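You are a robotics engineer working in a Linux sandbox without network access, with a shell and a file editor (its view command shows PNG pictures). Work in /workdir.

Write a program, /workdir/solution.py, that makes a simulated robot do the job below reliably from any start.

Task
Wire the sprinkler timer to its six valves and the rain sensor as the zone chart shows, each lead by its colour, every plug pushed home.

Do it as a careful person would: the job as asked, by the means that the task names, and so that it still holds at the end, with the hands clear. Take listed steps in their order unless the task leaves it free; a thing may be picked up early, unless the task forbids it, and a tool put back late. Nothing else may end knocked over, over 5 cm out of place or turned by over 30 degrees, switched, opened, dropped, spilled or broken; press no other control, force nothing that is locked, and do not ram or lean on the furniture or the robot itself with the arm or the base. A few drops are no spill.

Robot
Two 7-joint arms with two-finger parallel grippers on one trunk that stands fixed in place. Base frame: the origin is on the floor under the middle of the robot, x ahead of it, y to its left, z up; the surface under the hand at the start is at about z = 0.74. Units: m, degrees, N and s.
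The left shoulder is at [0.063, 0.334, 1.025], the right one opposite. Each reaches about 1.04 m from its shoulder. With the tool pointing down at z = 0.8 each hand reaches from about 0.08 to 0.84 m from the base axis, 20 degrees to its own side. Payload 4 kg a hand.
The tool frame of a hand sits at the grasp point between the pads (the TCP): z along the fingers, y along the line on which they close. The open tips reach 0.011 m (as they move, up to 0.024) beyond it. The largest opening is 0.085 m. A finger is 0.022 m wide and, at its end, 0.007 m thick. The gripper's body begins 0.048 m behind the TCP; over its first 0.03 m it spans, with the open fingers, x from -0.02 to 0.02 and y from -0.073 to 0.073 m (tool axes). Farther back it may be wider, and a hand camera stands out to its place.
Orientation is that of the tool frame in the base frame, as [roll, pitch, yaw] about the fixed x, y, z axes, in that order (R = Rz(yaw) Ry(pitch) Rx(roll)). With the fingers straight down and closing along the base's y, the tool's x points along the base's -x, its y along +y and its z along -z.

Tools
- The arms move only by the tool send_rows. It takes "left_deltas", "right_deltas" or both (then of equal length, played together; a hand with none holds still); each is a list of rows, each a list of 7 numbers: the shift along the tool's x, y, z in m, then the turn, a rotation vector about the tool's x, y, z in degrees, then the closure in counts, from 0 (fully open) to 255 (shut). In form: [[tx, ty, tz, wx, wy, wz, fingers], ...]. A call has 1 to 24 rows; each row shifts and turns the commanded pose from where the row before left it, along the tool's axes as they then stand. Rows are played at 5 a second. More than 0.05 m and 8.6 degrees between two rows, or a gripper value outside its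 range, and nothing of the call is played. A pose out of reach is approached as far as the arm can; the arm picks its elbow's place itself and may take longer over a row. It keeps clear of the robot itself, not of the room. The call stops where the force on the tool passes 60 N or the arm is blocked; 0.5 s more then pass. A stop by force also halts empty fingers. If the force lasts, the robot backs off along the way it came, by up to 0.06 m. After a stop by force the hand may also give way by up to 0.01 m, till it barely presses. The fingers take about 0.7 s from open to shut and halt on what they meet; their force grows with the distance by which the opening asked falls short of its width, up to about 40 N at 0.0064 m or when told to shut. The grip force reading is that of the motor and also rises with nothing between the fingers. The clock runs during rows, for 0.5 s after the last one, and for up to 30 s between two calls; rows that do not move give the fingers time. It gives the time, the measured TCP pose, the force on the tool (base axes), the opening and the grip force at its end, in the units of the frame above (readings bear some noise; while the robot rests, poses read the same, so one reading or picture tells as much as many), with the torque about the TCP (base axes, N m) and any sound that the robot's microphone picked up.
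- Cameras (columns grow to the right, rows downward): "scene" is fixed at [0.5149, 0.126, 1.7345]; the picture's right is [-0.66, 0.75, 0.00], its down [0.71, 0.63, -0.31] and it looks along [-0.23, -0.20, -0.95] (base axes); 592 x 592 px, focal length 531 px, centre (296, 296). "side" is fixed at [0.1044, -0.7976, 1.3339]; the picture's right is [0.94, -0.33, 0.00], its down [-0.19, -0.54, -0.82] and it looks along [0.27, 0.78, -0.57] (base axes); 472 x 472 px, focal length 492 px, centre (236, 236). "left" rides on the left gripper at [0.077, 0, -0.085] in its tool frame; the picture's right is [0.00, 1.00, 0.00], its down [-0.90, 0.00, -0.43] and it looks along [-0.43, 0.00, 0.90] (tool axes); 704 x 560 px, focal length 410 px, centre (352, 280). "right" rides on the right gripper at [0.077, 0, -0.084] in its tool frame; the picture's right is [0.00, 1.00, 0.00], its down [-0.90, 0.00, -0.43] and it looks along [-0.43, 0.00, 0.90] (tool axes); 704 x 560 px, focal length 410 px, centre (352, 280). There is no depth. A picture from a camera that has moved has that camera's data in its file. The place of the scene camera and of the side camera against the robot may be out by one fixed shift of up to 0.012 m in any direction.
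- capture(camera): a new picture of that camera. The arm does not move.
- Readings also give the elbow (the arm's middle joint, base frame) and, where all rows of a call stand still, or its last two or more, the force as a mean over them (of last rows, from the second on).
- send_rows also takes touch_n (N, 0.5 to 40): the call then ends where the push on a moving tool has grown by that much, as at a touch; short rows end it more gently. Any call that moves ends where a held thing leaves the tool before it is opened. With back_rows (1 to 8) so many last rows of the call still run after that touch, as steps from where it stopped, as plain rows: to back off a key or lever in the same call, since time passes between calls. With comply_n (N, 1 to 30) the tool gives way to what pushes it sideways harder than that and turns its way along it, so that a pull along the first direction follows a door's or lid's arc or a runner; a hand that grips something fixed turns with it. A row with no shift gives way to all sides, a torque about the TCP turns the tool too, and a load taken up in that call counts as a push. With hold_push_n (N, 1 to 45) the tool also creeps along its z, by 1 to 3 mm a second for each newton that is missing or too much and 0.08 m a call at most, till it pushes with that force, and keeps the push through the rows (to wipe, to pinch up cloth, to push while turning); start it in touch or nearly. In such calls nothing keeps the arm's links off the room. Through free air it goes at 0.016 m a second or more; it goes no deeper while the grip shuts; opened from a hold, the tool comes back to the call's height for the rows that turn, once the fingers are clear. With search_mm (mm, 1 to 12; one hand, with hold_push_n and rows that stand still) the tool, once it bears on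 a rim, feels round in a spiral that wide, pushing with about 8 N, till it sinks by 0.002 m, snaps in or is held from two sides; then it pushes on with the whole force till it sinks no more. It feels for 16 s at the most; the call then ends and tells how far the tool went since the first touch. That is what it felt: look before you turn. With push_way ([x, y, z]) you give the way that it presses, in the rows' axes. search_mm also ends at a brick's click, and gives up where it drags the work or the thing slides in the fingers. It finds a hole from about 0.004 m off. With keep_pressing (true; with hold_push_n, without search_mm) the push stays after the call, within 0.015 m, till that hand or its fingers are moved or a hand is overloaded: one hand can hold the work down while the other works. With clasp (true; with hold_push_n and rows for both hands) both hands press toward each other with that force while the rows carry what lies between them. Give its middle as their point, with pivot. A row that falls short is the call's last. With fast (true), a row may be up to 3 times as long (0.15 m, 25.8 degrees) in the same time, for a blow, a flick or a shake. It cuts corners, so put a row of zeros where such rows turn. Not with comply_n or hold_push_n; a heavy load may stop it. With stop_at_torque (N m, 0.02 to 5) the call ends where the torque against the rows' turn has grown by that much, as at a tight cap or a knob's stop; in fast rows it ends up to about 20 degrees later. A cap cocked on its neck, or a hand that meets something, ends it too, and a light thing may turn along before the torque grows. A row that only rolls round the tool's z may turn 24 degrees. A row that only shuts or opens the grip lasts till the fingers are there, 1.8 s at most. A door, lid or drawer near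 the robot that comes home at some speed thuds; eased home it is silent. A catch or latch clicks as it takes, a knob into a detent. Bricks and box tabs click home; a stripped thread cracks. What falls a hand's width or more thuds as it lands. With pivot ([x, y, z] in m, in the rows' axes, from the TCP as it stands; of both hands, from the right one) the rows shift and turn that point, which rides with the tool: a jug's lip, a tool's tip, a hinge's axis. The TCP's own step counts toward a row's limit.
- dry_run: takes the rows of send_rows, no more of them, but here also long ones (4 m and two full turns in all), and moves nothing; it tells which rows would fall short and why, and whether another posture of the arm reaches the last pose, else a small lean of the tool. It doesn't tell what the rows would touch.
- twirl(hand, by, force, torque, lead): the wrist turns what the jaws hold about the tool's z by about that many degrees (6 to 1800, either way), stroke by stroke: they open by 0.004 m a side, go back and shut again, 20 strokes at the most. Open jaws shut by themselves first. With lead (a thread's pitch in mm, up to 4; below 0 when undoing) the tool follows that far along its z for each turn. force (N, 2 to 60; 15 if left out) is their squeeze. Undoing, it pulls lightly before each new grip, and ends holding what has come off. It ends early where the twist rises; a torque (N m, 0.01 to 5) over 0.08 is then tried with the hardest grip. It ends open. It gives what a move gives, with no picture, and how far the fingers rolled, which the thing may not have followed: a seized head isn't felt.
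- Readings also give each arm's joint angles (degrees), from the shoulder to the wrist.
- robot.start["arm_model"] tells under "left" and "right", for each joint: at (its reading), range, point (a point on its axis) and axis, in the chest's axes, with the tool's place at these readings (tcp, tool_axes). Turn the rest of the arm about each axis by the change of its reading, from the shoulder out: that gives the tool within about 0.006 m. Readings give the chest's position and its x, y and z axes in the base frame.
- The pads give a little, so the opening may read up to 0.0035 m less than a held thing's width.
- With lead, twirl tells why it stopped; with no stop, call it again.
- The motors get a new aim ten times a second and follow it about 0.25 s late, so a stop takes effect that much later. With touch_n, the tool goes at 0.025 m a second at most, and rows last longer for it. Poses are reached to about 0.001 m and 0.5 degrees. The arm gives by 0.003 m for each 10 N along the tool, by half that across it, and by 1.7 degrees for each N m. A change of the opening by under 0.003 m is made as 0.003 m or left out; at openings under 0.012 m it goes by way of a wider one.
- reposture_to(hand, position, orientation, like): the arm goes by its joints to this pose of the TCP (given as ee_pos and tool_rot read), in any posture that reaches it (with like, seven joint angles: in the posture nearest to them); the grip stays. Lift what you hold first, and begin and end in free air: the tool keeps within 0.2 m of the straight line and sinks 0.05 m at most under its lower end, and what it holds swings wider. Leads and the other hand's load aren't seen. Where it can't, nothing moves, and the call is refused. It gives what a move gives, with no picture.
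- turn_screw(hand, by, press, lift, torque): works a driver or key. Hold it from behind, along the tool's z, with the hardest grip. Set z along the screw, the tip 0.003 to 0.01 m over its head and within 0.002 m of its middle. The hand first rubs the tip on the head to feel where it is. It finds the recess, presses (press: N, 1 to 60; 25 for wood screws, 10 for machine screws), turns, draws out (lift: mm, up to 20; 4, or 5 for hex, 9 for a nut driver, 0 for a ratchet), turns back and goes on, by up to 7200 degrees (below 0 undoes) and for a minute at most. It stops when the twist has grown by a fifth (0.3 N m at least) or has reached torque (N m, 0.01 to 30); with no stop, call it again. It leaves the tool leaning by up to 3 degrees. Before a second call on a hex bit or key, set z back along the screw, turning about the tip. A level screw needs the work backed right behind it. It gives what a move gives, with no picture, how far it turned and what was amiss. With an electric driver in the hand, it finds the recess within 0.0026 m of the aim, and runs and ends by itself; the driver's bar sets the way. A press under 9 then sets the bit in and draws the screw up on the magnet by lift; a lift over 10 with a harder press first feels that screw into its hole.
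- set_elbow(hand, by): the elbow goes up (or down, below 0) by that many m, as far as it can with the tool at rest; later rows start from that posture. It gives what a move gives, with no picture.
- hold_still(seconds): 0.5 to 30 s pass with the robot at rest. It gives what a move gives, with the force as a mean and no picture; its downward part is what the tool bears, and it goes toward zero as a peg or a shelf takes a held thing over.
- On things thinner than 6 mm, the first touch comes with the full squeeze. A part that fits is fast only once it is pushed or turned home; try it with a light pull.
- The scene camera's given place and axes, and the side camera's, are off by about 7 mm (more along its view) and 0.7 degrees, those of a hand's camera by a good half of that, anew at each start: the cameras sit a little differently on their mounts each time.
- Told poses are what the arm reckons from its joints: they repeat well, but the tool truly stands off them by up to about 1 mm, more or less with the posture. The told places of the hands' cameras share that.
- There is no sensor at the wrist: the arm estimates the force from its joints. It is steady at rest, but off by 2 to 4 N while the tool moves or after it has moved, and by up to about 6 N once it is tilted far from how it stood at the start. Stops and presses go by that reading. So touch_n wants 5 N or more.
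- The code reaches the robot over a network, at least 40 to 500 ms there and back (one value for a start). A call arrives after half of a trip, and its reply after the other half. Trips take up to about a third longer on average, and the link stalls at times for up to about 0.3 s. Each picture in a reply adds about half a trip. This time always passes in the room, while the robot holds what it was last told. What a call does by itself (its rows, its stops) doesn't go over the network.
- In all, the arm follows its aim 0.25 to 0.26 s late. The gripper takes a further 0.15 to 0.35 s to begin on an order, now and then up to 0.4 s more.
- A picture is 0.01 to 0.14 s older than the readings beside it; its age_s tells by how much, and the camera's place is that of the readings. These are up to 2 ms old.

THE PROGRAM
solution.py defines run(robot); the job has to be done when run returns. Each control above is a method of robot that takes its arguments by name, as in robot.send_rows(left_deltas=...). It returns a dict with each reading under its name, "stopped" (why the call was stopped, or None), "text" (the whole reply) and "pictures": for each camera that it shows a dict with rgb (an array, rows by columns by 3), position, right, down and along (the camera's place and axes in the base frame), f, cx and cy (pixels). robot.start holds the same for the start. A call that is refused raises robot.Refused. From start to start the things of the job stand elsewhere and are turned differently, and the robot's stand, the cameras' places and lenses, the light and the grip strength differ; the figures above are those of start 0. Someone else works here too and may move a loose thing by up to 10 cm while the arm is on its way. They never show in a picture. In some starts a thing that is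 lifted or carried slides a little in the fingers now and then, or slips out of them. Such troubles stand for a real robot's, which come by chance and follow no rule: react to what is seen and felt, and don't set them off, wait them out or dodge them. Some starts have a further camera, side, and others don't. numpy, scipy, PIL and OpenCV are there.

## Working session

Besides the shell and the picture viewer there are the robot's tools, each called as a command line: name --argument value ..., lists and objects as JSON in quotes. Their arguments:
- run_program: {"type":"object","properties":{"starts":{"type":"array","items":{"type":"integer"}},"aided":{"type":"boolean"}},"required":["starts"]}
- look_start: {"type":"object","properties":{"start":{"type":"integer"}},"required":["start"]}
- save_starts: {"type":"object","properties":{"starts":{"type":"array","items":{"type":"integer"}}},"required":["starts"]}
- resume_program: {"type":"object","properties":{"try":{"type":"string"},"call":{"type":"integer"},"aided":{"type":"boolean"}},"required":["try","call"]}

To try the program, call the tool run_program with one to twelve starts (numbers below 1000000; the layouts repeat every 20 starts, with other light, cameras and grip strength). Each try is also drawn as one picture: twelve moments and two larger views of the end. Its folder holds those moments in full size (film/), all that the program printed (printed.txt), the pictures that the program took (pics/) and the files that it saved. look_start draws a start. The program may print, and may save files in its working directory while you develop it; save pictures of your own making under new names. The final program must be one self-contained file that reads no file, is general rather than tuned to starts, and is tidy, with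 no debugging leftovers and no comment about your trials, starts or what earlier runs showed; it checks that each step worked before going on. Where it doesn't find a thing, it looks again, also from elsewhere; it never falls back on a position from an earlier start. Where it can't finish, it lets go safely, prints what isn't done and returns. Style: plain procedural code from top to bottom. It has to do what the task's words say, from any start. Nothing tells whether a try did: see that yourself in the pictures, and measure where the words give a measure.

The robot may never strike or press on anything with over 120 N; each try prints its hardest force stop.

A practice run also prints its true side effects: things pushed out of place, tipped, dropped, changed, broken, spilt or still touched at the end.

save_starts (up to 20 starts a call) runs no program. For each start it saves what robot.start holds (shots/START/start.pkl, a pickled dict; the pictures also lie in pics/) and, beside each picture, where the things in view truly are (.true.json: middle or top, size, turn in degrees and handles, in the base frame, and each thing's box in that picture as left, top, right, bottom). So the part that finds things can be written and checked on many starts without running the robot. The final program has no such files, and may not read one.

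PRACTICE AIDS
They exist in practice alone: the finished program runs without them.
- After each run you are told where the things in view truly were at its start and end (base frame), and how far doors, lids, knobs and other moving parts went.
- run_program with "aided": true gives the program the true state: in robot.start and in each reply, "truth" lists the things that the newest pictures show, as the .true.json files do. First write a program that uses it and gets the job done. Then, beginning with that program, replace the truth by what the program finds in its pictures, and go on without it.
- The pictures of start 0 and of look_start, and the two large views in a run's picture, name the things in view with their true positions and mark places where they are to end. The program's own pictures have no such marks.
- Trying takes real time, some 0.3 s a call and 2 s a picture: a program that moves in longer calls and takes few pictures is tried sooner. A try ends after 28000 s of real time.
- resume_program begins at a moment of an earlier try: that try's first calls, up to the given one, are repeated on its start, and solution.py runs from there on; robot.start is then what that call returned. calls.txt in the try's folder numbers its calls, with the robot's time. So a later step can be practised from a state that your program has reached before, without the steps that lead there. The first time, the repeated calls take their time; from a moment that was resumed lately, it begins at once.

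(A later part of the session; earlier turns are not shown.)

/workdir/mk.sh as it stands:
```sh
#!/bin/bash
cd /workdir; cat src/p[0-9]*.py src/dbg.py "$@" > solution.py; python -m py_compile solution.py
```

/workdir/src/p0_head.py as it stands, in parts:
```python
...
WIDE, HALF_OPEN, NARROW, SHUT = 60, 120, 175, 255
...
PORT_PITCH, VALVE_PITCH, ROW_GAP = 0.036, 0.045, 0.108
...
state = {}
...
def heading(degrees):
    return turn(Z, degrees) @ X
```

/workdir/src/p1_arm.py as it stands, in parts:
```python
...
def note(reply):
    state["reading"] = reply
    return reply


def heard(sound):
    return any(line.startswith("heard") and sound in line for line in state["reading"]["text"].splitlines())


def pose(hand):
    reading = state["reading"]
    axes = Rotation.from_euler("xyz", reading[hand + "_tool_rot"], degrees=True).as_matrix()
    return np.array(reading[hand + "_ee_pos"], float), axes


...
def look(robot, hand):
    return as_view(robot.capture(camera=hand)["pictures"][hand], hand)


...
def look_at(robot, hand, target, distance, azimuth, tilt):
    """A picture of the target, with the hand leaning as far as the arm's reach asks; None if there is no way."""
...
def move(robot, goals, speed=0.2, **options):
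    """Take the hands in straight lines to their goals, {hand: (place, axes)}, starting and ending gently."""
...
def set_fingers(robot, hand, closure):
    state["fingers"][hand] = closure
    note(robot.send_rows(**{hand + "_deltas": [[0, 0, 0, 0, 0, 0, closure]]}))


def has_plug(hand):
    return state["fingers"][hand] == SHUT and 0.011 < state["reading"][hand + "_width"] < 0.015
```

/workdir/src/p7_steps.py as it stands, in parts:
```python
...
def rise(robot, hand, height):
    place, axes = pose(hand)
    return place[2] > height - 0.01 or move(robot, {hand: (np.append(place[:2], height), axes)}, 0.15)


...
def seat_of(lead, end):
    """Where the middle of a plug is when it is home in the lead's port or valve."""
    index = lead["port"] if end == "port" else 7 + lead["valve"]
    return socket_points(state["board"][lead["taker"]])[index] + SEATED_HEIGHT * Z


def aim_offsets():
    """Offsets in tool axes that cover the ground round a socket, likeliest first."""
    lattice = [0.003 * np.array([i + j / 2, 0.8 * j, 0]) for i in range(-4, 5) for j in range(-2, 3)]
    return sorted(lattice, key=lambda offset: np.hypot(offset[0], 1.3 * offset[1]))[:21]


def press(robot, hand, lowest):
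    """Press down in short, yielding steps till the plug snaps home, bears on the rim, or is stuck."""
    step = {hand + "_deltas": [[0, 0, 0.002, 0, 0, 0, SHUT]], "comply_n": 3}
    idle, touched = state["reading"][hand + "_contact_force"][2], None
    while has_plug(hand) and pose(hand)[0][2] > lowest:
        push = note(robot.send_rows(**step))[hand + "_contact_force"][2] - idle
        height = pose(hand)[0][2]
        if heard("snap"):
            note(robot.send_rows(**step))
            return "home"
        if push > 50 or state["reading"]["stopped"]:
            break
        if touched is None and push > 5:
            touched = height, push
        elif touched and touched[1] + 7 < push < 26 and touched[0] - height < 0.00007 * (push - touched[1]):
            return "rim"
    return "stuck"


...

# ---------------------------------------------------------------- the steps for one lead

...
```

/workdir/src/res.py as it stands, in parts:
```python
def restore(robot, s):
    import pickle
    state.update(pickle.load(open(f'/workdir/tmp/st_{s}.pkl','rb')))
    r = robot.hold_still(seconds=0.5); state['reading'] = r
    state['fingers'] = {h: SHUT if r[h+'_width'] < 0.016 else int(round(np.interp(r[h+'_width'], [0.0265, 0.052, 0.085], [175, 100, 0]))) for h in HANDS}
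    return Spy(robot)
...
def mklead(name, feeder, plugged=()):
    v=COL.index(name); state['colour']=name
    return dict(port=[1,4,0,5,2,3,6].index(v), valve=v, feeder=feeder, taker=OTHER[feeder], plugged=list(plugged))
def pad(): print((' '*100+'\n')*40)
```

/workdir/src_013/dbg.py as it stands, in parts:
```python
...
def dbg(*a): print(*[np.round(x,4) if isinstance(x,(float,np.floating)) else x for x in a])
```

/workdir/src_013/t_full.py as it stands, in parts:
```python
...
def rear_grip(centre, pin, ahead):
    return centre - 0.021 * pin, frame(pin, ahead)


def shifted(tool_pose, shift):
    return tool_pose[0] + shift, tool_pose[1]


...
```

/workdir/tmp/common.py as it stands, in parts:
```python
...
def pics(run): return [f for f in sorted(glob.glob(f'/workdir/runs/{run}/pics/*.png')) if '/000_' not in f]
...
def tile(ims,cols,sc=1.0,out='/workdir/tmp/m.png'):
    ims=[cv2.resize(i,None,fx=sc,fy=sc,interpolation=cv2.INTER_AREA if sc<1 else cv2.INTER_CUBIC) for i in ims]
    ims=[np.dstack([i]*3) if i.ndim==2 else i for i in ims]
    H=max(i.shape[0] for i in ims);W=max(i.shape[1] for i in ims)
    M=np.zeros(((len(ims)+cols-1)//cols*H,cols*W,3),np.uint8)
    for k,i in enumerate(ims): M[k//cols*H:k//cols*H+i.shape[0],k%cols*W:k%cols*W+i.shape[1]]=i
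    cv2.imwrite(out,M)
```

```bash
cd /workdir; cat src/dbg.py src/res.py src/t_run.py src/t_x.py; cat tmp/common.py tmp/sumry.sh tmp/f1.py tmp/f2.py tmp/v.py tmp/mkstate.py; ls runs keep tmp
```

```text
np.set_printoptions(precision=4, suppress=True, linewidth=200)
class Spy:
    def __init__(self, robot):
        self.robot, self.start, self.Refused, self.n = robot, robot.start, robot.Refused, 0
    def __getattr__(self, name):
        def call(**kw):
            try:
                r = getattr(self.robot, name)(**kw)
            except self.Refused as e:
                print('   REFUSED', name, str(e)[:200], {k: np.round(v, 2) if k != 'hand' else v for k, v in kw.items() if 'deltas' not in k}); raise
            self.n += 1
            if name == 'capture':
                print(f'  #{self.n} capture', kw['camera'])
                if 'truth' in r and state.get('colour'):
                    ts = [t for t in r['truth'] if t['name'] == state['colour'] + ' plug']
                    rel = [(h[0], np.round((t['centre'] - pose(h)[0]) @ pose(h)[1] * 1000).tolist()) for t in ts for h in HANDS if state['fingers'][h] == SHUT and np.linalg.norm(t['centre'] - pose(h)[0]) < 0.05]
                    print('        T', [(t['centre'], t.get('tilt')) for t in ts], 'INHAND', rel)
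                return r
            hs = [kw['hand']] if 'hand' in kw else [h for h in HANDS if h + '_deltas' in kw]
            ex = [l[:140] for l in r['text'].split('\n') if not l.startswith(('left_', 'right_', 'chest', 'time_s')) and 'joints allow' not in l]
            for h in hs:
                print(f'  #{self.n} {r["time_s"]} {name[:4]} {h[0]}', r[h + '_ee_pos'], [round(v) for v in r[h + '_tool_rot']], 'F', r[h + '_contact_force'], 'w', r[h + '_width'], 'q', [round(v) for v in r[h + '_joint angles']], ex or '')
            return r
        return call

def dbg(*a): print(*[np.round(x,4) if isinstance(x,(float,np.floating)) else x for x in a])


def restore(robot, s):
    import pickle
    state.update(pickle.load(open(f'/workdir/tmp/st_{s}.pkl','rb')))
    r = robot.hold_still(seconds=0.5); state['reading'] = r
    state['fingers'] = {h: SHUT if r[h+'_width'] < 0.016 else int(round(np.interp(r[h+'_width'], [0.0265, 0.052, 0.085], [175, 100, 0]))) for h in HANDS}
    return Spy(robot)
COL=['red','green','yellow','blue','orange','purple','white']
def mklead(name, feeder, plugged=()):
    v=COL.index(name); state['colour']=name
    return dict(port=[1,4,0,5,2,3,6].index(v), valve=v, feeder=feeder, taker=OTHER[feeder], plugged=list(plugged))
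def pad(): print((' '*100+'\n')*40)

def run(robot):
    robot=Spy(robot)
    state.update(start=robot.start, reading=robot.start, fingers={h:0 for h in HANDS})
    assert survey(robot,np.array([0.43,-0.04,0.80]),0.31)
    for lead in plan_leads(robot,find_chart(robot)):
        state['colour']=['red','green','yellow','blue','orange','purple','white'][lead['valve']]
        print('==== LEAD',state['colour'])
        if not wire(robot,lead):
            print('GAVE UP'); break
    state['colour']=None
    for h in HANDS: park(robot,h)
    c=state['board']['left'][:3]+0.08*Z
    for az,tilt in ((0,30),(180,30),(0,5)): look_at(robot,'left',c,0.38,az,tilt)
    park(robot,'left')
    print((' '*100+'\n')*40)

def run(robot):
    robot=restore(robot,101); lead=mklead('orange','right',['port']); B='left'; A='right'
    ahead=heading(state['board'][B][3]); place,axes=rear_grip(seat_of(lead,'valve'),-Z,ahead)
    look_at(robot,A,seat_of(lead,'valve')+0.02*Z,0.28,-100,58)
    move(robot,{B:(place+0.05*Z,axes)},0.1); look(robot,A)
    move(robot,{B:(place+0.0165*Z,axes)},0.05); look(robot,A); look(robot,B)
    for d in ((0.015,0),(-0.015,0),(0,0)):
        move(robot,{B:(place+0.0165*Z+axes@[*d,0],axes)},0.03); look(robot,A); look(robot,B)
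    note(robot.hold_still(seconds=3)); look(robot,A); look(robot,B)
    print(press(robot,B,place[2]-0.012)); look(robot,A)
    set_fingers(robot,B,NARROW); move(robot,{B:(place+0.05*Z,axes)},0.05); look(robot,A)
    pad()
import pickle,time,glob,json,sys,os
for f in sorted(glob.glob('/workdir/src/p[0-9]*.py'))+['/workdir/src/dbg.py']: exec(open(f).read())
def loadv(f):
    c=json.load(open(f[:-4]+'.json')); c['rgb']=cv2.imread(f)[:,:,::-1].copy()
    v=as_view(c,os.path.basename(f)[4:-4]); v['file']=f; return v
def pics(run): return [f for f in sorted(glob.glob(f'/workdir/runs/{run}/pics/*.png')) if '/000_' not in f]
def bgr(v): return v['rgb'][:,:,::-1].astype(np.uint8).copy()
def reset(k=0):
    state['mount']={h:np.zeros(6) for h in HANDS+('scene','side')}
    state['start']=pickle.load(open(f'/workdir/shots/{k%20}/start.pkl','rb'))
def tile(ims,cols,sc=1.0,out='/workdir/tmp/m.png'):
    ims=[cv2.resize(i,None,fx=sc,fy=sc,interpolation=cv2.INTER_AREA if sc<1 else cv2.INTER_CUBIC) for i in ims]
    ims=[np.dstack([i]*3) if i.ndim==2 else i for i in ims]
    H=max(i.shape[0] for i in ims);W=max(i.shape[1] for i in ims)
    M=np.zeros(((len(ims)+cols-1)//cols*H,cols*W,3),np.uint8)
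    for k,i in enumerate(ims): M[k//cols*H:k//cols*H+i.shape[0],k%cols*W:k%cols*W+i.shape[1]]=i
    cv2.imwrite(out,M)
#!/bin/bash
# summary of a dev run
for d in "$@"; do echo "== $d"; grep -E "LEAD|SEAT|FAILED|GAVE|DANGLE|REFUSED|stopped|CHART|INHAND \[\(|Trace|Error|NOT|INSPECT" $d/printed.txt | awk '/INHAND/{sub(/.*INHAND/,""); gsub(/\.0/,""); gsub(/[ \047]/,""); last=$0; next} {if($1=="SEAT") printf "%s  | %s\n", substr($0,1,100), last; else print substr($0,1,150)}'; done
import re,sys
for run in sys.argv[1:]:
    print('==',run); tr=[]; lead=None
    for l in open(f'/workdir/runs/{run}/printed.txt'):
        if l.startswith('==== LEAD'): lead=l.split()[2]
        if l.startswith('AIM'): tr=[]
        m=re.match(r'  #\d+ \S+ send \w \[(.*?)\].*? F \[(.*?)\]',l)
        if m: tr.append((float(m[1].split(',')[2]),float(m[2].split(',')[2]),'snap' in l))
        if l.startswith('SEAT'):
            z0=tr[-1][0]; f0=tr[0][1]
            print(f'{lead:7}',l.split()[1][:4],' '.join(f'{(z-z0)*1000:.1f}:{f-f0:.0f}'+('*' if s else '') for z,f,s in tr if f-f0>1.5)[-190:])
import re,sys,numpy as np
for run in sys.argv[1:]:
    print('==',run); L=open(f'/workdir/runs/{run}/printed.txt').read().split('\n')
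    for i,l in enumerate(L):
        if l.startswith('==== LEAD'): lead=l.split()[2]
        if l.startswith('DANGLE') and not L[i+1].startswith('DANGLE'):
            f=np.array(re.findall(r'\[(.*?)\]',l)[0].split(),float)
            tcp=[np.array(re.search(r'\[(.*?)\]',x)[1].split(','),float) for x in L[i+1:i+4] if ' send ' in x]
            Ts=[x for x in L[i-3:i+7] if x.startswith('        T')]
            tr=[]
            for x in Ts:
                c=[np.array(y.split(','),float) for y in re.findall(r'\(\[(.*?)\]',x.split('INHAND')[0])]
                tr+=[((y-f)*1000).round().tolist() for y in c if y[2]<0.95]
            nx=next((x for x in L[i:] if x.startswith('-- plug_valve')),None); j=L.index(nx,i) if nx else i
            ih=[x.split('INHAND')[1] for x in L[j-4:j] if 'INHAND' in x]
            cl=[re.search(r'F (\[.*?\]) w (\S+)',x).groups() for x in L[j-9:j] if ' send ' in x and float(re.search(r' w (\S+)',x)[1])<0.02]
            print(f'{lead:7}',l.split()[1],'truth-found',tr,'tcp z err',round((tcp[-1][2]-(f[2]-0.015))*1000,1),Ts[-1].split('INHAND')[1].replace('.0',''),'2nd',cl,[x.replace('.0','') for x in ih])
exec(open('/workdir/tmp/common.py').read())
run,hand=sys.argv[1:3]; y0,y1,x0,x1,cols=map(int,sys.argv[3:8]); sc=float(sys.argv[8])
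fs=[f for f in pics(run) if hand in f]
if len(sys.argv)>9: fs=eval('fs['+sys.argv[9]+']')
print([os.path.basename(f) for f in fs])
tile([cv2.imread(f)[y0:y1,x0:x1] for f in fs],cols,sc)
exec(open('/workdir/tmp/common.py').read())
run=sys.argv[1]; s=int(run.split('start')[1])
reset(0); st=pickle.load(open(f'/workdir/shots/{s}/start.pkl','rb')); st.pop('pictures'); state['start']=st
vs=[loadv(f) for f in pics(run)[:7]]
b=find_board(vs[0]); print(fit_board(vs,b),state['board']); read_caps(vs); state['face']=(vs[2],state['board']['left'])
pickle.dump(state,open(f'/workdir/tmp/st_{s}.pkl','wb'))
keep:
016_start22
016_start38
016_start45
016_start47
017_start101
017_start102
017_start103
017_start104

runs:
002_start0
003_start0
004_start0
005_start0
006_start0
007_start0
008_start0
009_start0
009_start10
009_start17
009_start9
010_start0
010_start10
011_start0
011_start16
011_start9
012_start0
012_start11
012_start16
012_start9
013_start22
013_start36
013_start38
013_start39
014_start38
015_start38
016_start22
016_start38
016_start45
016_start47
017_start101
017_start102
017_start103
017_start104
019_start101

tmp:
a.png
b.png
cal_012_11.pkl
common.py
d1.py
d2.py
d3.py
d4.py
d5.py
d6.py
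d7.py
dangle.pkl
f1.py
f2.py
layouts.pkl
m.png
m_left_0.png
m_left_12.png
m_left_18.png
m_left_6.png
m_right_0.png
m_right_12.png
m_right_18.png
m_right_6.png
m_scene_0.png
m_scene_12.png
m_scene_18.png
m_scene_6.png
mkstate.py
st_101.pkl
st_102.pkl
st_103.pkl
st_104.pkl
sumry.sh
t1.py
t10.py
t11.py
t12.py
t2.py
t3.py
t4.py
t5.py
t6.py
t7.py
t8.py
t9.py
v.py
```

View /workdir/start0/pics/000_scene.png

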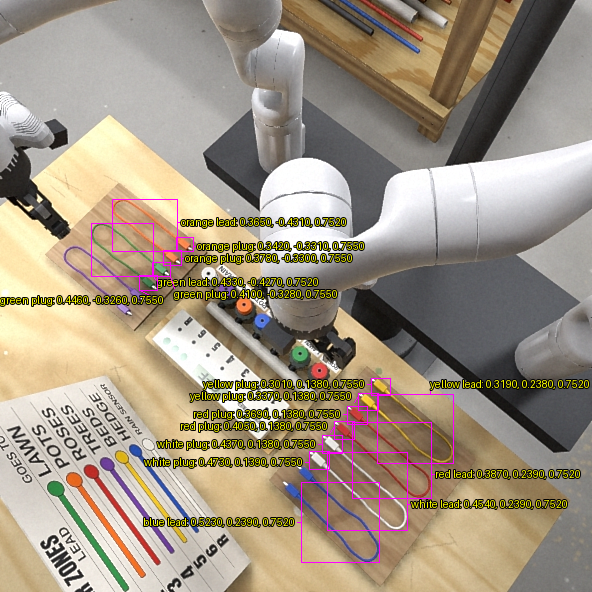

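```bash
cd /workdir; ls runs/017_start101 runs/017_start101/pics | head -40; ls runs/017_start101/pics | tail -8; python tmp/f1.py 017_start101 017_start102 017_start103 017_start104; ls runs/019_start101/pics
```

```text
runs/017_start101:
calls.txt
film
film.png
pics
printed.txt
solution.py

runs/017_start101/pics:
000_left.json
000_left.png
000_right.json
000_right.png
000_scene.json
000_scene.png
000_side.json
000_side.png
005_left.json
005_left.png
009_left.json
009_left.png
013_left.json
013_left.png
017_left.json
017_left.png
024_right.json
024_right.png
028_right.json
028_right.png
032_right.json
032_right.png
036_right.json
036_right.png
042_left.json
042_left.png
046_left.json
046_left.png
053_right.json
053_right.png
056_right.json
733_right.json
733_right.png
759_left.json
759_left.png
762_left.json
762_left.png
765_left.json
765_left.png
== 017_start101
purple  port 8.1:3 7.4:5 7.0:7 5.7:10 5.2:12 5.0:15 4.4:17 3.9:20 0.0:16* 0.0:19
purple  valv 12.5:2 7.5:2 6.7:4 6.2:5 5.6:8 4.8:10 4.3:12 2.4:12 0.0:13* 0.0:15
green   port 7.4:3 6.3:4 5.2:6 4.2:9 2.9:9 0.7:9* 0.0:12
green   valv 9.0:2 7.8:4 6.7:7 6.0:9 5.5:12 4.9:15 4.0:18 1.0:16* 0.0:18
orange  port 7.3:3 6.6:5 5.5:7 4.7:10 3.9:12 0.8:11* 0.0:12
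orange  valv 18.4:4 16.1:4 15.5:7 15.0:10 14.4:12 13.4:16 13.1:18 12.1:20 11.8:21 11.8:25 11.7:26 11.6:29 10.9:30 10.0:33 9.4:36 8.7:37 7.7:36 6.1:37 3.6:36* 0.0:34
blue    port 9.5:3 8.1:3 7.0:5 5.8:8 5.0:12 4.6:13 4.1:16 0.0:13* 0.0:17
blue    valv 14.2:2 13.8:4 12.4:6 11.4:8 10.5:12 9.8:15 9.3:17 8.4:22 8.0:25 7.5:29 7.4:32 7.1:36 5.3:38 3.6:37 2.4:38 0.8:39 0.0:43* 0.0:47
white   port 8.0:4 7.0:5 6.0:8 5.5:12 4.6:14 4.0:17 1.7:18 0.0:18* 0.0:22
white   valv 1.9:2 0.0:2 0.1:7 0.1:12 0.0:18
white   valv 0.0:7 0.0:12 0.0:18
white   valv 8.6:3 7.7:5 6.5:6 5.5:10 4.7:13 3.2:13 1.5:12 0.0:14* 0.0:19
red     port 14.5:2 10.1:2 9.6:2 7.6:3 6.8:5 5.3:7 4.6:10 3.4:11 2.2:12 0.6:13* 0.0:16
red     valv 9.7:2 8.7:2 7.5:4 6.5:6 5.5:10 5.1:12 4.3:16 2.7:15 0.2:14* 0.0:17
yellow  port 12.5:3 11.2:2 9.2:2 7.7:4 6.4:5 6.0:7 4.7:10 3.6:13 1.4:12* 0.0:15
yellow  valv 11.1:4 10.3:4 7.1:5 6.3:9 5.3:10 4.7:12 3.9:15 3.2:19 2.8:22 1.4:23 0.4:26 0.1:29* 0.0:34
== 017_start102
purple  port 9.8:2 8.4:5 7.9:6 7.2:9 6.8:11 5.8:13 5.4:15 5.1:17 4.6:19 4.3:21 0.0:18* 0.0:21
purple  valv 8.6:3 7.9:5 7.5:7 7.2:10 6.2:11 6.0:13 5.4:15 4.9:18 4.6:20 0.0:18* 0.0:22
green   port 8.6:2 7.8:5 7.0:7 6.5:9 5.6:11 5.1:14 4.8:16 4.2:20 3.8:21 0.0:17* 0.0:21
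green   valv 8.4:4 6.7:7 6.2:9 5.7:12 5.2:13 4.2:18 3.9:20 0.0:17* 0.0:20
orange  port 9.9:2 9.2:2 8.0:3 6.8:5 5.7:7 4.9:10 4.4:12 1.2:11* 0.0:11
orange  valv 6.2:2 5.2:4 4.4:6 3.9:8 3.2:10 1.9:12 0.8:13 0.3:15 0.3:17 0.3:21 0.3:23 0.2:26 0.0:28* 0.0:32
blue    port 7.4:3 6.9:5 5.5:9 5.2:11 4.5:15 3.9:17 1.5:17 0.0:18* 0.0:23
blue    valv 7.2:4 6.1:7 5.4:10 4.8:13 4.1:16 2.9:18 1.8:21* 0.0:22
white   port 14.5:2 8.1:3 7.0:5 6.0:7 5.0:10 4.1:12 2.5:13 0.9:13* 0.0:16
white   valv 8.1:2 7.0:6 6.1:8 5.4:12 4.9:15 4.6:18 1.4:17* 0.0:21
red     port 12.5:2 9.1:4 7.4:6 6.6:7 5.6:9 4.7:12 4.1:15 2.5:14 1.0:16* 0.0:16
red     valv 8.2:2 7.2:5 6.6:6 5.7:10 4.7:13 4.2:15 3.9:18 0.0:16* 0.0:19
yellow  port 7.4:3 6.7:6 5.8:8 5.5:12 4.7:16 4.4:18 0.0:15* 0.0:17
yellow  valv 7.9:2 6.8:5 6.2:9 5.1:14 4.6:16 4.1:19 1.2:17* 0.0:19
== 017_start103
purple  port 8.6:2 7.6:4 7.0:6 6.3:8 5.4:10 4.8:12 4.3:14 1.7:15 0.3:15* 0.0:18
purple  valv 7.6:2 6.9:3 6.1:4 5.6:7 5.2:9 4.6:11 4.3:13 3.7:16 1.8:15 0.3:16* 0.0:19
green   port 7.6:3 6.7:5 6.2:7 5.3:9 4.6:12 4.1:15 1.5:13 0.1:13* 0.0:18
green   valv 8.3:2 7.4:4 6.6:7 5.6:9 5.1:12 4.5:14 4.1:18 0.1:15* 0.0:18
orange  port 9.2:2 8.3:2 7.5:5 6.6:7 5.4:8 5.0:11 4.9:13 4.2:16 3.8:18 0.0:15* 0.0:19
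orange  valv 6.6:4 5.5:5 4.9:7 4.0:9 3.3:11 2.7:13 2.1:15 0.1:16* 0.0:18
blue    port 8.0:2 6.7:4 6.1:5 5.2:9 4.4:12 2.4:13 0.5:11* 0.0:14
blue    valv 7.9:4 7.0:5 6.0:7 5.2:10 4.2:12 2.9:14 1.9:16 0.0:17* 0.0:22
white   port 7.7:2 6.9:4 5.9:8 5.3:11 4.8:14 4.0:17 0.2:14* 0.0:18
white   valv 6.0:2 4.9:3 3.5:8 2.5:11 1.9:13 1.5:18 0.9:24 0.1:25* 0.0:29
red     port 7.7:3 7.1:6 6.0:9 5.3:12 5.0:15 4.5:18 4.0:21 1.6:20 0.5:21* 0.0:24
red     valv 8.6:2 7.7:4 6.5:5 5.9:8 4.8:12 4.5:16 3.6:19 1.6:15 0.1:16* 0.0:19
yellow  port 7.0:4 6.6:6 5.5:8 5.0:12 4.4:15 4.0:17 0.6:14* 0.0:19
yellow  valv 6.4:3 5.3:9 4.4:12 3.7:14 2.6:17 2.2:22 0.0:21* 0.0:26
== 017_start104
purple  port 8.0:3 7.2:6 6.0:8 5.5:10 4.8:13 4.1:16 0.3:12* 0.0:15
purple  valv 8.5:2 8.5:6 6.3:5 6.0:7 5.2:10 4.8:12 4.0:15 0.6:12* 0.0:14
green   port 7.9:2 7.0:4 5.9:6 5.3:10 4.5:12 3.8:15 1.1:14* 0.0:15
green   valv 0.0:3 0.0:8 0.0:13 0.0:18
green   valv 0.1:3 0.1:7 0.0:12 0.0:17
green   valv 8.1:2 7.6:4 6.5:7 5.6:10 5.0:13 4.5:16 3.8:20 0.8:16* 0.0:16
orange  port 9.5:2 7.5:3 6.6:4 5.3:6 4.9:9 4.1:11 0.1:9* 0.0:12
orange  valv 7.8:2 6.8:4 5.6:7 4.7:9 4.2:11 1.4:10 0.0:12* 0.0:15
blue    port 9.3:2 7.7:4 6.7:6 5.9:9 5.1:12 4.6:14 4.0:17 0.1:14* 0.0:17
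blue    valv 8.7:2 7.8:4 6.8:7 6.2:8 5.7:11 4.8:14 4.4:17 4.1:20 0.0:18* 0.0:21
white   port 7.3:4 6.6:6 5.6:8 5.0:11 4.3:14 3.6:17 0.1:13* 0.0:16
white   valv 8.0:3 7.0:4 6.0:7 5.0:9 4.1:12 2.6:12 0.0:10* 0.0:14
red     port 7.7:3 7.4:5 6.8:8 6.4:11 5.1:14 4.7:16 4.3:18 3.8:22 3.5:24 0.0:21* 0.0:25
red     valv 8.3:2 7.8:4 7.0:6 5.5:9 5.4:10 4.9:14 4.4:16 3.9:18 0.0:17* 0.0:20
yellow  port 6.1:3 4.7:4 3.9:6 2.0:8 0.0:9* 0.0:13
yellow  valv 6.8:2 5.6:6 4.8:9 4.4:11 4.2:13 2.9:16 2.5:19 2.0:20 1.4:24 0.5:23* 0.0:28
320_left.json
320_left.png
324_right.json
324_right.png
327_right.json
327_right.png
329_right.json
329_right.png
330_left.json
330_left.png
332_right.json
332_right.png
333_left.json
333_left.png
335_right.json
335_right.png
336_left.json
336_left.png
338_right.json
338_right.png
339_left.json
339_left.png
341_right.json
341_right.png
342_left.json
342_left.png
354_right.json
354_right.png
357_right.json
357_right.png
```

```bash
cd /workdir; python - <<'E'
exec(open('/workdir/tmp/common.py').read())
fs=['runs/017_start101/pics/759_left.png','runs/017_start101/pics/762_left.png','runs/017_start101/pics/765_left.png']+[pics('017_start102')[-2]]
tile([cv2.imread(f) for f in fs],2,1.0)
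E
```

```text
(no output)
```

View /workdir/tmp/m.png

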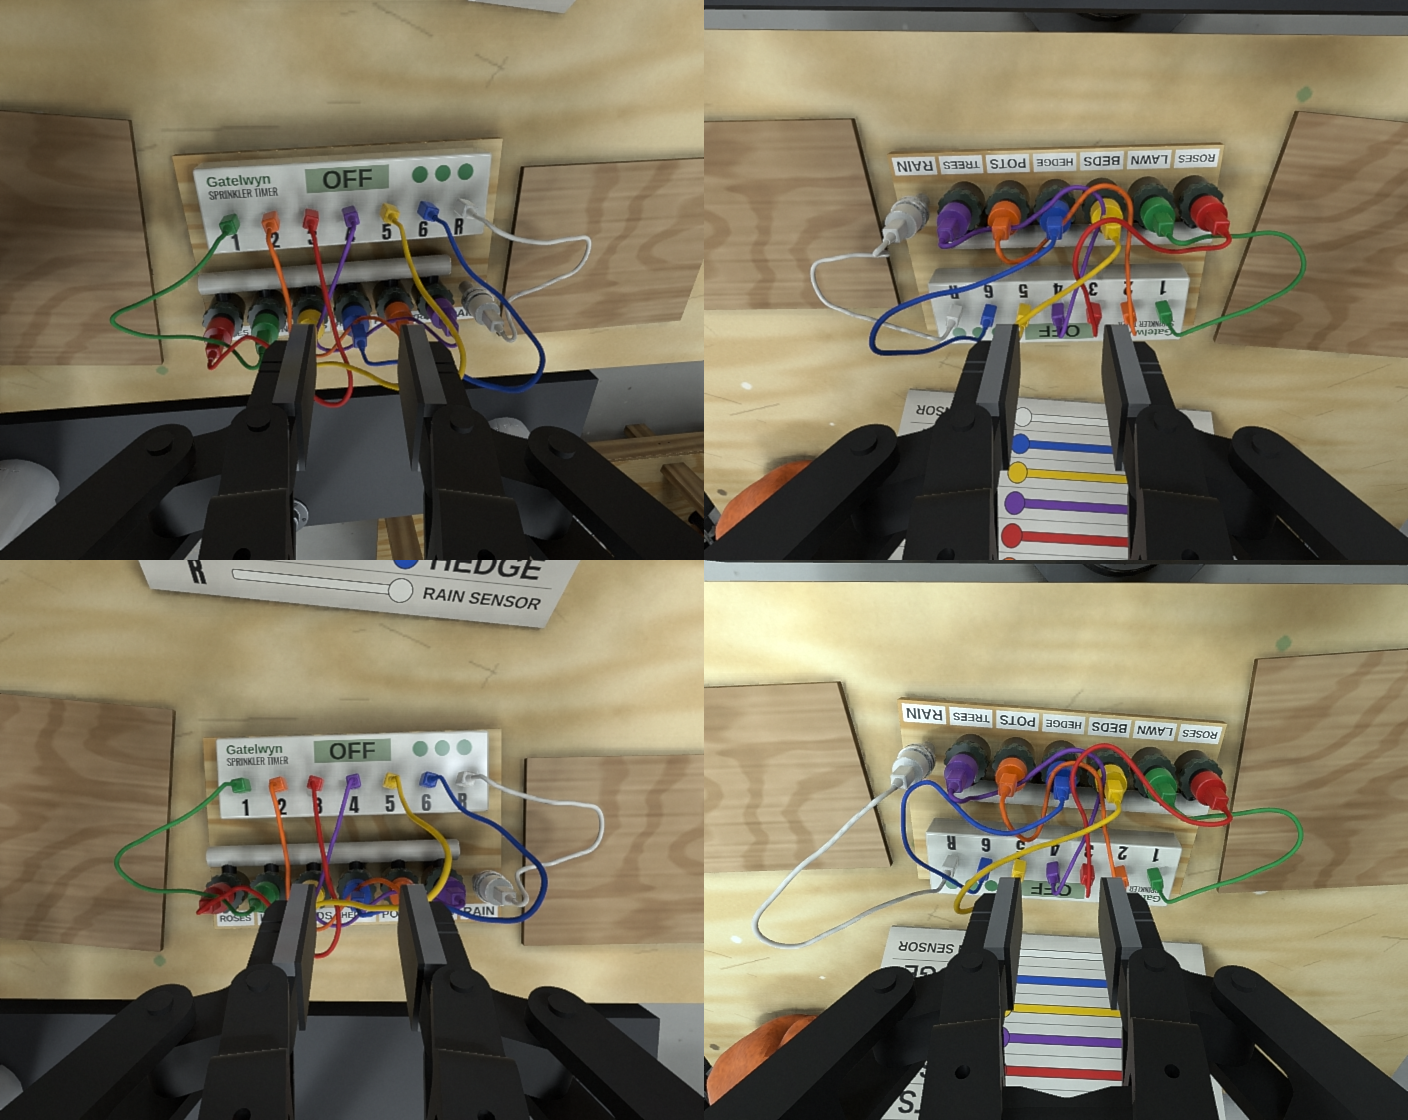

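```bash
cd /workdir; cp -r src src_019; python - <<'E'
s=open('src/p7_steps.py').read()
a=s.index('def press(robot, hand, lowest):'); b=s.index('# ---------------------------------------------------------------- the steps for one lead')
new='''def press(robot, hand, lowest, most):
    """Press down in short, yielding steps till the plug snaps home or sinks no more; then ease off."""
    def step(distance):
        reply = note(robot.send_rows(**{hand + "_deltas": [[0, 0, distance, 0, 0, 0, SHUT]]}, comply_n=3))
        return reply[hand + "_contact_force"][2] - idle

    idle, push, trace = state["reading"][hand + "_contact_force"][2], 0, []
    while has_plug(hand) and pose(hand)[0][2] > lowest and push < 50 and not state["reading"]["stopped"]:
        push = step(0.002)
        height = pose(hand)[0][2]
        if heard("snap"):
            step(-0.0003 * step(0.002))
            return True
        trace.append((height, push))
        if push > most and any(4 < old < push - 7 and then - height < 0.00007 * (push - old) for then, old in trace):
            break
    step(-0.0003 * max(push, 0))
    return False


def shed_leads(robot, hand, pitch):
    """Take the plug round its socket, just above the rim, so that any lead caught under it slips off."""
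    angles = np.radians(np.arange(0, 541, 30))
    ring = np.column_stack([np.cos(angles), np.sin(angles)]) * [0.016, min(0.016, pitch - 0.027)]
    shifts = np.diff(np.vstack([[0, 0], ring, [0, 0]]), axis=0)
    note(robot.send_rows(**{hand + "_deltas": [[*map(float, shift), 0, 0, 0, 0, SHUT] for shift in shifts]},
                         touch_n=12))


def insert(robot, lead, end, ahead):
    """Feel for the socket with the taker's plug, push it home, let go and rise."""
    taker, pitch = lead["taker"], {"port": PORT_PITCH, "valve": VALVE_PITCH}[end]
    place, axes = rear_grip(seat_of(lead, end), -Z, ahead)
    beside = place + 0.007 * axes[:, 1]
    move(robot, {taker: (beside + 0.05 * Z, axes)}, 0.1)
    move(robot, {taker: (beside + 0.018 * Z, axes)}, 0.05)
    home = press(robot, taker, place[2] - 0.002, 0)
    rim = pose(taker)[0][2]
    dbg("RIM", (rim - place[2]) * 1000)
    move(robot, {taker: shifted(pose(taker), 0.005 * Z)}, 0.05)
    for offset in aim_offsets():
        aim = np.append((place + axes @ offset)[:2], rim + 0.0012)
        move(robot, {taker: (aim, axes)}, 0.04)
        shed_leads(robot, taker, pitch)
        move(robot, {taker: (aim, axes)}, 0.04)
        dbg("AIM", offset * 1000, (pose(taker)[0] - aim) * 1000, look(robot, taker) and "")
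        home = press(robot, taker, rim - 0.02, 0)
        dbg("SEAT", end, home, (pose(taker)[0] - place) @ axes * 1000, "depth", (rim - pose(taker)[0][2]) * 1000)
        if home:
            lead["plugged"].append(end)
            set_fingers(robot, taker, NARROW)
            move(robot, {taker: shifted(pose(taker), 0.04 * Z)}, 0.06)
            break
        move(robot, {taker: (aim + 0.005 * Z, axes)}, 0.06)
        if not has_plug(taker):
            break
    move(robot, {taker: (np.append(place[:2], 1.0), axes)}, 0.15)
    return end in lead["plugged"]


'''
open('src/p7_steps.py','w').write(s[:a]+new+s[b:])
E
cat > src/t_x.py <<'E'

def run(robot):
    robot=restore(robot,101); lead=mklead('orange','right',['port']); B='left'; A='right'
    ahead=heading(state['board'][B][3])
    look_at(robot,A,seat_of(lead,'valve')+0.02*Z,0.28,-100,58)
    global shed_leads
    orig=shed_leads
    def shed_leads(robot,hand,pitch):
        look(robot,A); orig(robot,hand,pitch); look(robot,A)
    insert(robot,lead,'valve',ahead); look(robot,A)
    pad()
E
./mk.sh src/res.py src/t_x.py
```

```text
(no output)
```

resume_program --try "017_start101" --call 280 --aided true

```text
start 101: the program ran to its end; ended at 547 s after 37 calls; force stops 0; side effects: none; picture: runs/020_start101/film.png
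truly, at the start (base frame, m): orange lead middle [0.292, -0.44, 0.752]; orange plug middle [0.271, -0.339, 0.755], turned -160.0 degrees; orange plug middle [0.307, -0.338, 0.755], turned -53.0 degrees; yellow lead middle [0.285, 0.253, 0.752]; yellow plug middle [0.259, 0.154, 0.755], turned -111.0 degrees; yellow plug middle [0.295, 0.151, 0.755], turned -71.0 degrees; red lead middle [0.353, 0.247, 0.752]; red plug middle [0.327, 0.149, 0.755], turned -54.0 degrees; red plug middle [0.363, 0.146, 0.755], turned -87.0 degrees; white lead middle [0.421, 0.242, 0.752]; white plug middle [0.395, 0.143, 0.755], turned -77.0 degrees; white plug middle [0.43, 0.14, 0.755], turned -35.0 degrees; green lead middle [0.36, -0.437, 0.752]; green plug middle [0.339, -0.338, 0.755], turned -75.0 degrees; green plug middle [0.375, -0.337, 0.755], turned 4.0 degrees; blue lead middle [0.489, 0.236, 0.752]
truly, at the end (base frame, m): orange lead middle [0.353, -0.093, 0.844]; orange plug middle [0.324, -0.153, 0.83], turned 91.0 degrees; orange plug middle [0.427, -0.032, 0.802], turned 105.0 degrees; yellow lead middle [0.285, 0.253, 0.752]; yellow plug middle [0.259, 0.154, 0.755], turned -111.0 degrees; yellow plug middle [0.295, 0.151, 0.755], turned -71.0 degrees; red lead middle [0.353, 0.247, 0.752]; red plug middle [0.363, 0.146, 0.755], turned -87.0 degrees; white lead middle [0.421, 0.242, 0.752]; white plug middle [0.395, 0.143, 0.755], turned -77.0 degrees; green lead middle [0.371, 0.035, 0.895]; green plug middle [0.426, 0.004, 0.802], turned 104.0 degrees; green plug middle [0.319, -0.018, 0.83], turned 92.0 degrees; blue lead middle [0.489, 0.236, 0.752]; blue plug middle [0.462, 0.137, 0.755], turned -169.0 degrees; blue plug middle [0.498, 0.134, 0.755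], turned -57.0 degrees
```

```bash
cd /workdir; grep -v '^ *$' runs/020_start101/printed.txt | cut -c1-200; python tmp/v.py 020_start101 right 100 460 120 560 3 1.2
```

```text
  #1 509.7 repo r [0.3017, -0.2773, 0.9687] [-180, 33, -100] F [0.3, 1.0, 1.0] w 0.0264 q [-30, 2, -2, 132, -35, 63, -51] 
  #3 capture right
        T [([0.323, -0.152, 0.996], 8), ([0.427, -0.032, 0.802], 0)] INHAND [('l', [-1.0, 0.0, 26.0])]
  #4 513.3 send l [0.3238, -0.1587, 0.9009] [-180, 0, 2] F [-0.8, -0.9, 1.2] w 0.0128 q [54, 42, -15, 74, 11, 66, -71] 
  #5 515.3 send l [0.3239, -0.1583, 0.8706] [180, 0, 2] F [-1.0, 0.3, 1.5] w 0.0128 q [53, 43, -15, 77, 11, 61, -72] 
  #6 516.0 send l [0.324, -0.1583, 0.8686] [180, 0, 2] F [-0.7, -0.1, 0.6] w 0.0128 q [53, 44, -14, 77, 11, 61, -72] 
  #7 516.8 send l [0.3242, -0.1587, 0.8667] [180, 0, 2] F [-0.8, 0.3, 1.3] w 0.0128 q [53, 44, -14, 77, 11, 61, -72] 
  #8 517.6 send l [0.3242, -0.1586, 0.8651] [180, 0, 2] F [-1.5, -0.3, 2.3] w 0.0128 q [54, 44, -14, 77, 11, 60, -72] 
  #9 518.4 send l [0.3242, -0.1586, 0.865] [180, 0, 2] F [-1.7, 0.4, 4.9] w 0.0128 q [54, 44, -14, 77, 11, 60, -72] 
  #10 519.2 send l [0.3243, -0.1587, 0.865] [180, 0, 2] F [-2.2, 1.6, 8.2] w 0.0128 q [54, 44, -14, 77, 11, 60, -72] 
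  #11 520.0 send l [0.3243, -0.1587, 0.865] [180, 0, 2] F [-2.6, 2.6, 11.5] w 0.0128 q [54, 44, -14, 77, 11, 60, -72] 
  #12 520.7 send l [0.3243, -0.1587, 0.865] [180, 0, 2] F [-3.0, 3.4, 14.7] w 0.0128 q [54, 44, -14, 77, 11, 60, -72] 
  #13 521.5 send l [0.3243, -0.1588, 0.865] [180, 0, 2] F [-3.5, 4.6, 18.0] w 0.0128 q [54, 44, -14, 77, 11, 60, -72] 
  #14 522.3 send l [0.3242, -0.1586, 0.865] [180, 0, 2] F [-2.0, 1.3, 9.7] w 0.0128 q [54, 44, -14, 78, 11, 60, -72] 
RIM 13.2066
  #15 523.0 send l [0.3237, -0.1581, 0.8651] [180, 0, 2] F [-1.1, 0.2, 2.5] w 0.0128 q [54, 44, -14, 78, 11, 60, -72] 
  #16 523.8 send l [0.3241, -0.1525, 0.8664] [180, 0, 2] F [-1.0, -1.9, 0.2] w 0.0128 q [53, 43, -14, 79, 11, 59, -71] 
  #17 capture right
        T [([0.323, -0.153, 0.841], 4), ([0.427, -0.032, 0.802], 0)] INHAND [('l', [-1.0, 0.0, 25.0])]
  #18 531.7 send l [0.3242, -0.152, 0.8654] [180, 0, 2] F [-2.5, -1.3, -0.4] w 0.0128 q [54, 43, -14, 79, 10, 59, -71] 
  #19 capture right
        T [([0.323, -0.152, 0.84], 4), ([0.427, -0.032, 0.802], 0)] INHAND [('l', [-1.0, -0.0, 25.0])]
  #20 532.6 send l [0.3241, -0.1522, 0.8669] [180, 0, 1] F [-1.6, -0.9, -0.6] w 0.0128 q [54, 43, -13, 79, 11, 59, -71] 
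  #21 capture left
        T [([0.323, -0.152, 0.841], 3), ([0.427, -0.032, 0.802], 0)] INHAND [('l', [-1.0, -0.0, 26.0])]
AIM [0. 0. 0.] [ 0.4048 -0.1736  0.7   ] 
  #22 533.5 send l [0.3236, -0.152, 0.8646] [180, 0, 1] F [-1.4, -1.7, 0.1] w 0.0128 q [54, 43, -13, 79, 11, 59, -71] 
  #23 534.3 send l [0.3243, -0.1522, 0.8642] [180, 0, 1] F [-1.0, -1.4, 3.1] w 0.0128 q [54, 43, -13, 79, 11, 59, -71] 
  #24 535.0 send l [0.324, -0.1526, 0.863] [180, -1, 1] F [-0.3, -1.9, 4.6] w 0.0128 q [54, 43, -13, 80, 11, 58, -71] 
  #25 535.8 send l [0.3239, -0.1527, 0.8621] [180, -1, 1] F [-0.4, -1.1, 7.2] w 0.0128 q [54, 43, -13, 80, 11, 58, -71] 
  #26 536.6 send l [0.3241, -0.1526, 0.8614] [180, -1, 1] F [-1.0, -0.4, 9.4] w 0.0128 q [54, 43, -13, 80, 11, 58, -71] 
  #27 537.4 send l [0.3241, -0.1526, 0.8605] [180, -1, 1] F [-1.3, 0.1, 12.5] w 0.0128 q [54, 43, -13, 80, 11, 58, -71] 
  #28 538.1 send l [0.3241, -0.1526, 0.86] [180, -1, 1] F [-1.7, 0.6, 14.1] w 0.0128 q [54, 43, -13, 80, 11, 58, -71] 
  #29 538.9 send l [0.3241, -0.1526, 0.8596] [180, -1, 1] F [-1.7, 1.5, 16.1] w 0.0128 q [54, 43, -13, 80, 11, 58, -71] 
  #30 539.7 send l [0.324, -0.1526, 0.8563] [180, -1, 1] F [-2.4, 2.6, 15.3] w 0.0128 q [54, 43, -13, 80, 11, 58, -71] ['heard: snap']
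  #31 540.5 send l [0.3241, -0.1527, 0.8556] [180, -1, 1] F [-2.6, 3.2, 17.2] w 0.0128 q [54, 43, -13, 80, 11, 57, -71] 
  #32 541.2 send l [0.3242, -0.1527, 0.8556] [180, -1, 1] F [-1.4, 0.5, 9.0] w 0.0128 q [54, 43, -13, 80, 11, 57, -71] 
SEAT valve True [ 0.4826  0.6897 -3.8066] depth 9.4
  #33 543.0 send l [0.3241, -0.1525, 0.8554] [180, -1, 1] F [-1.6, 0.4, 1.6] w 0.0268 q [54, 43, -13, 80, 11, 57, -71] 
  #34 545.0 send l [0.3244, -0.1523, 0.8921] [-180, 0, 1] F [-1.2, -0.5, -1.7] w 0.0268 q [54, 41, -13, 77, 10, 63, -70] 
  #35 547.0 send l [0.3229, -0.1517, 1.0003] [-180, 0, 2] F [-1.8, -1.5, -2.5] w 0.0268 q [54, 36, -14, 66, 8, 79, -69] 
  #36 capture right
        T [([0.324, -0.153, 0.83], 0), ([0.427, -0.032, 0.802], 0)] INHAND []
['325_right.png', '339_right.png', '341_right.png', '359_right.png']
```

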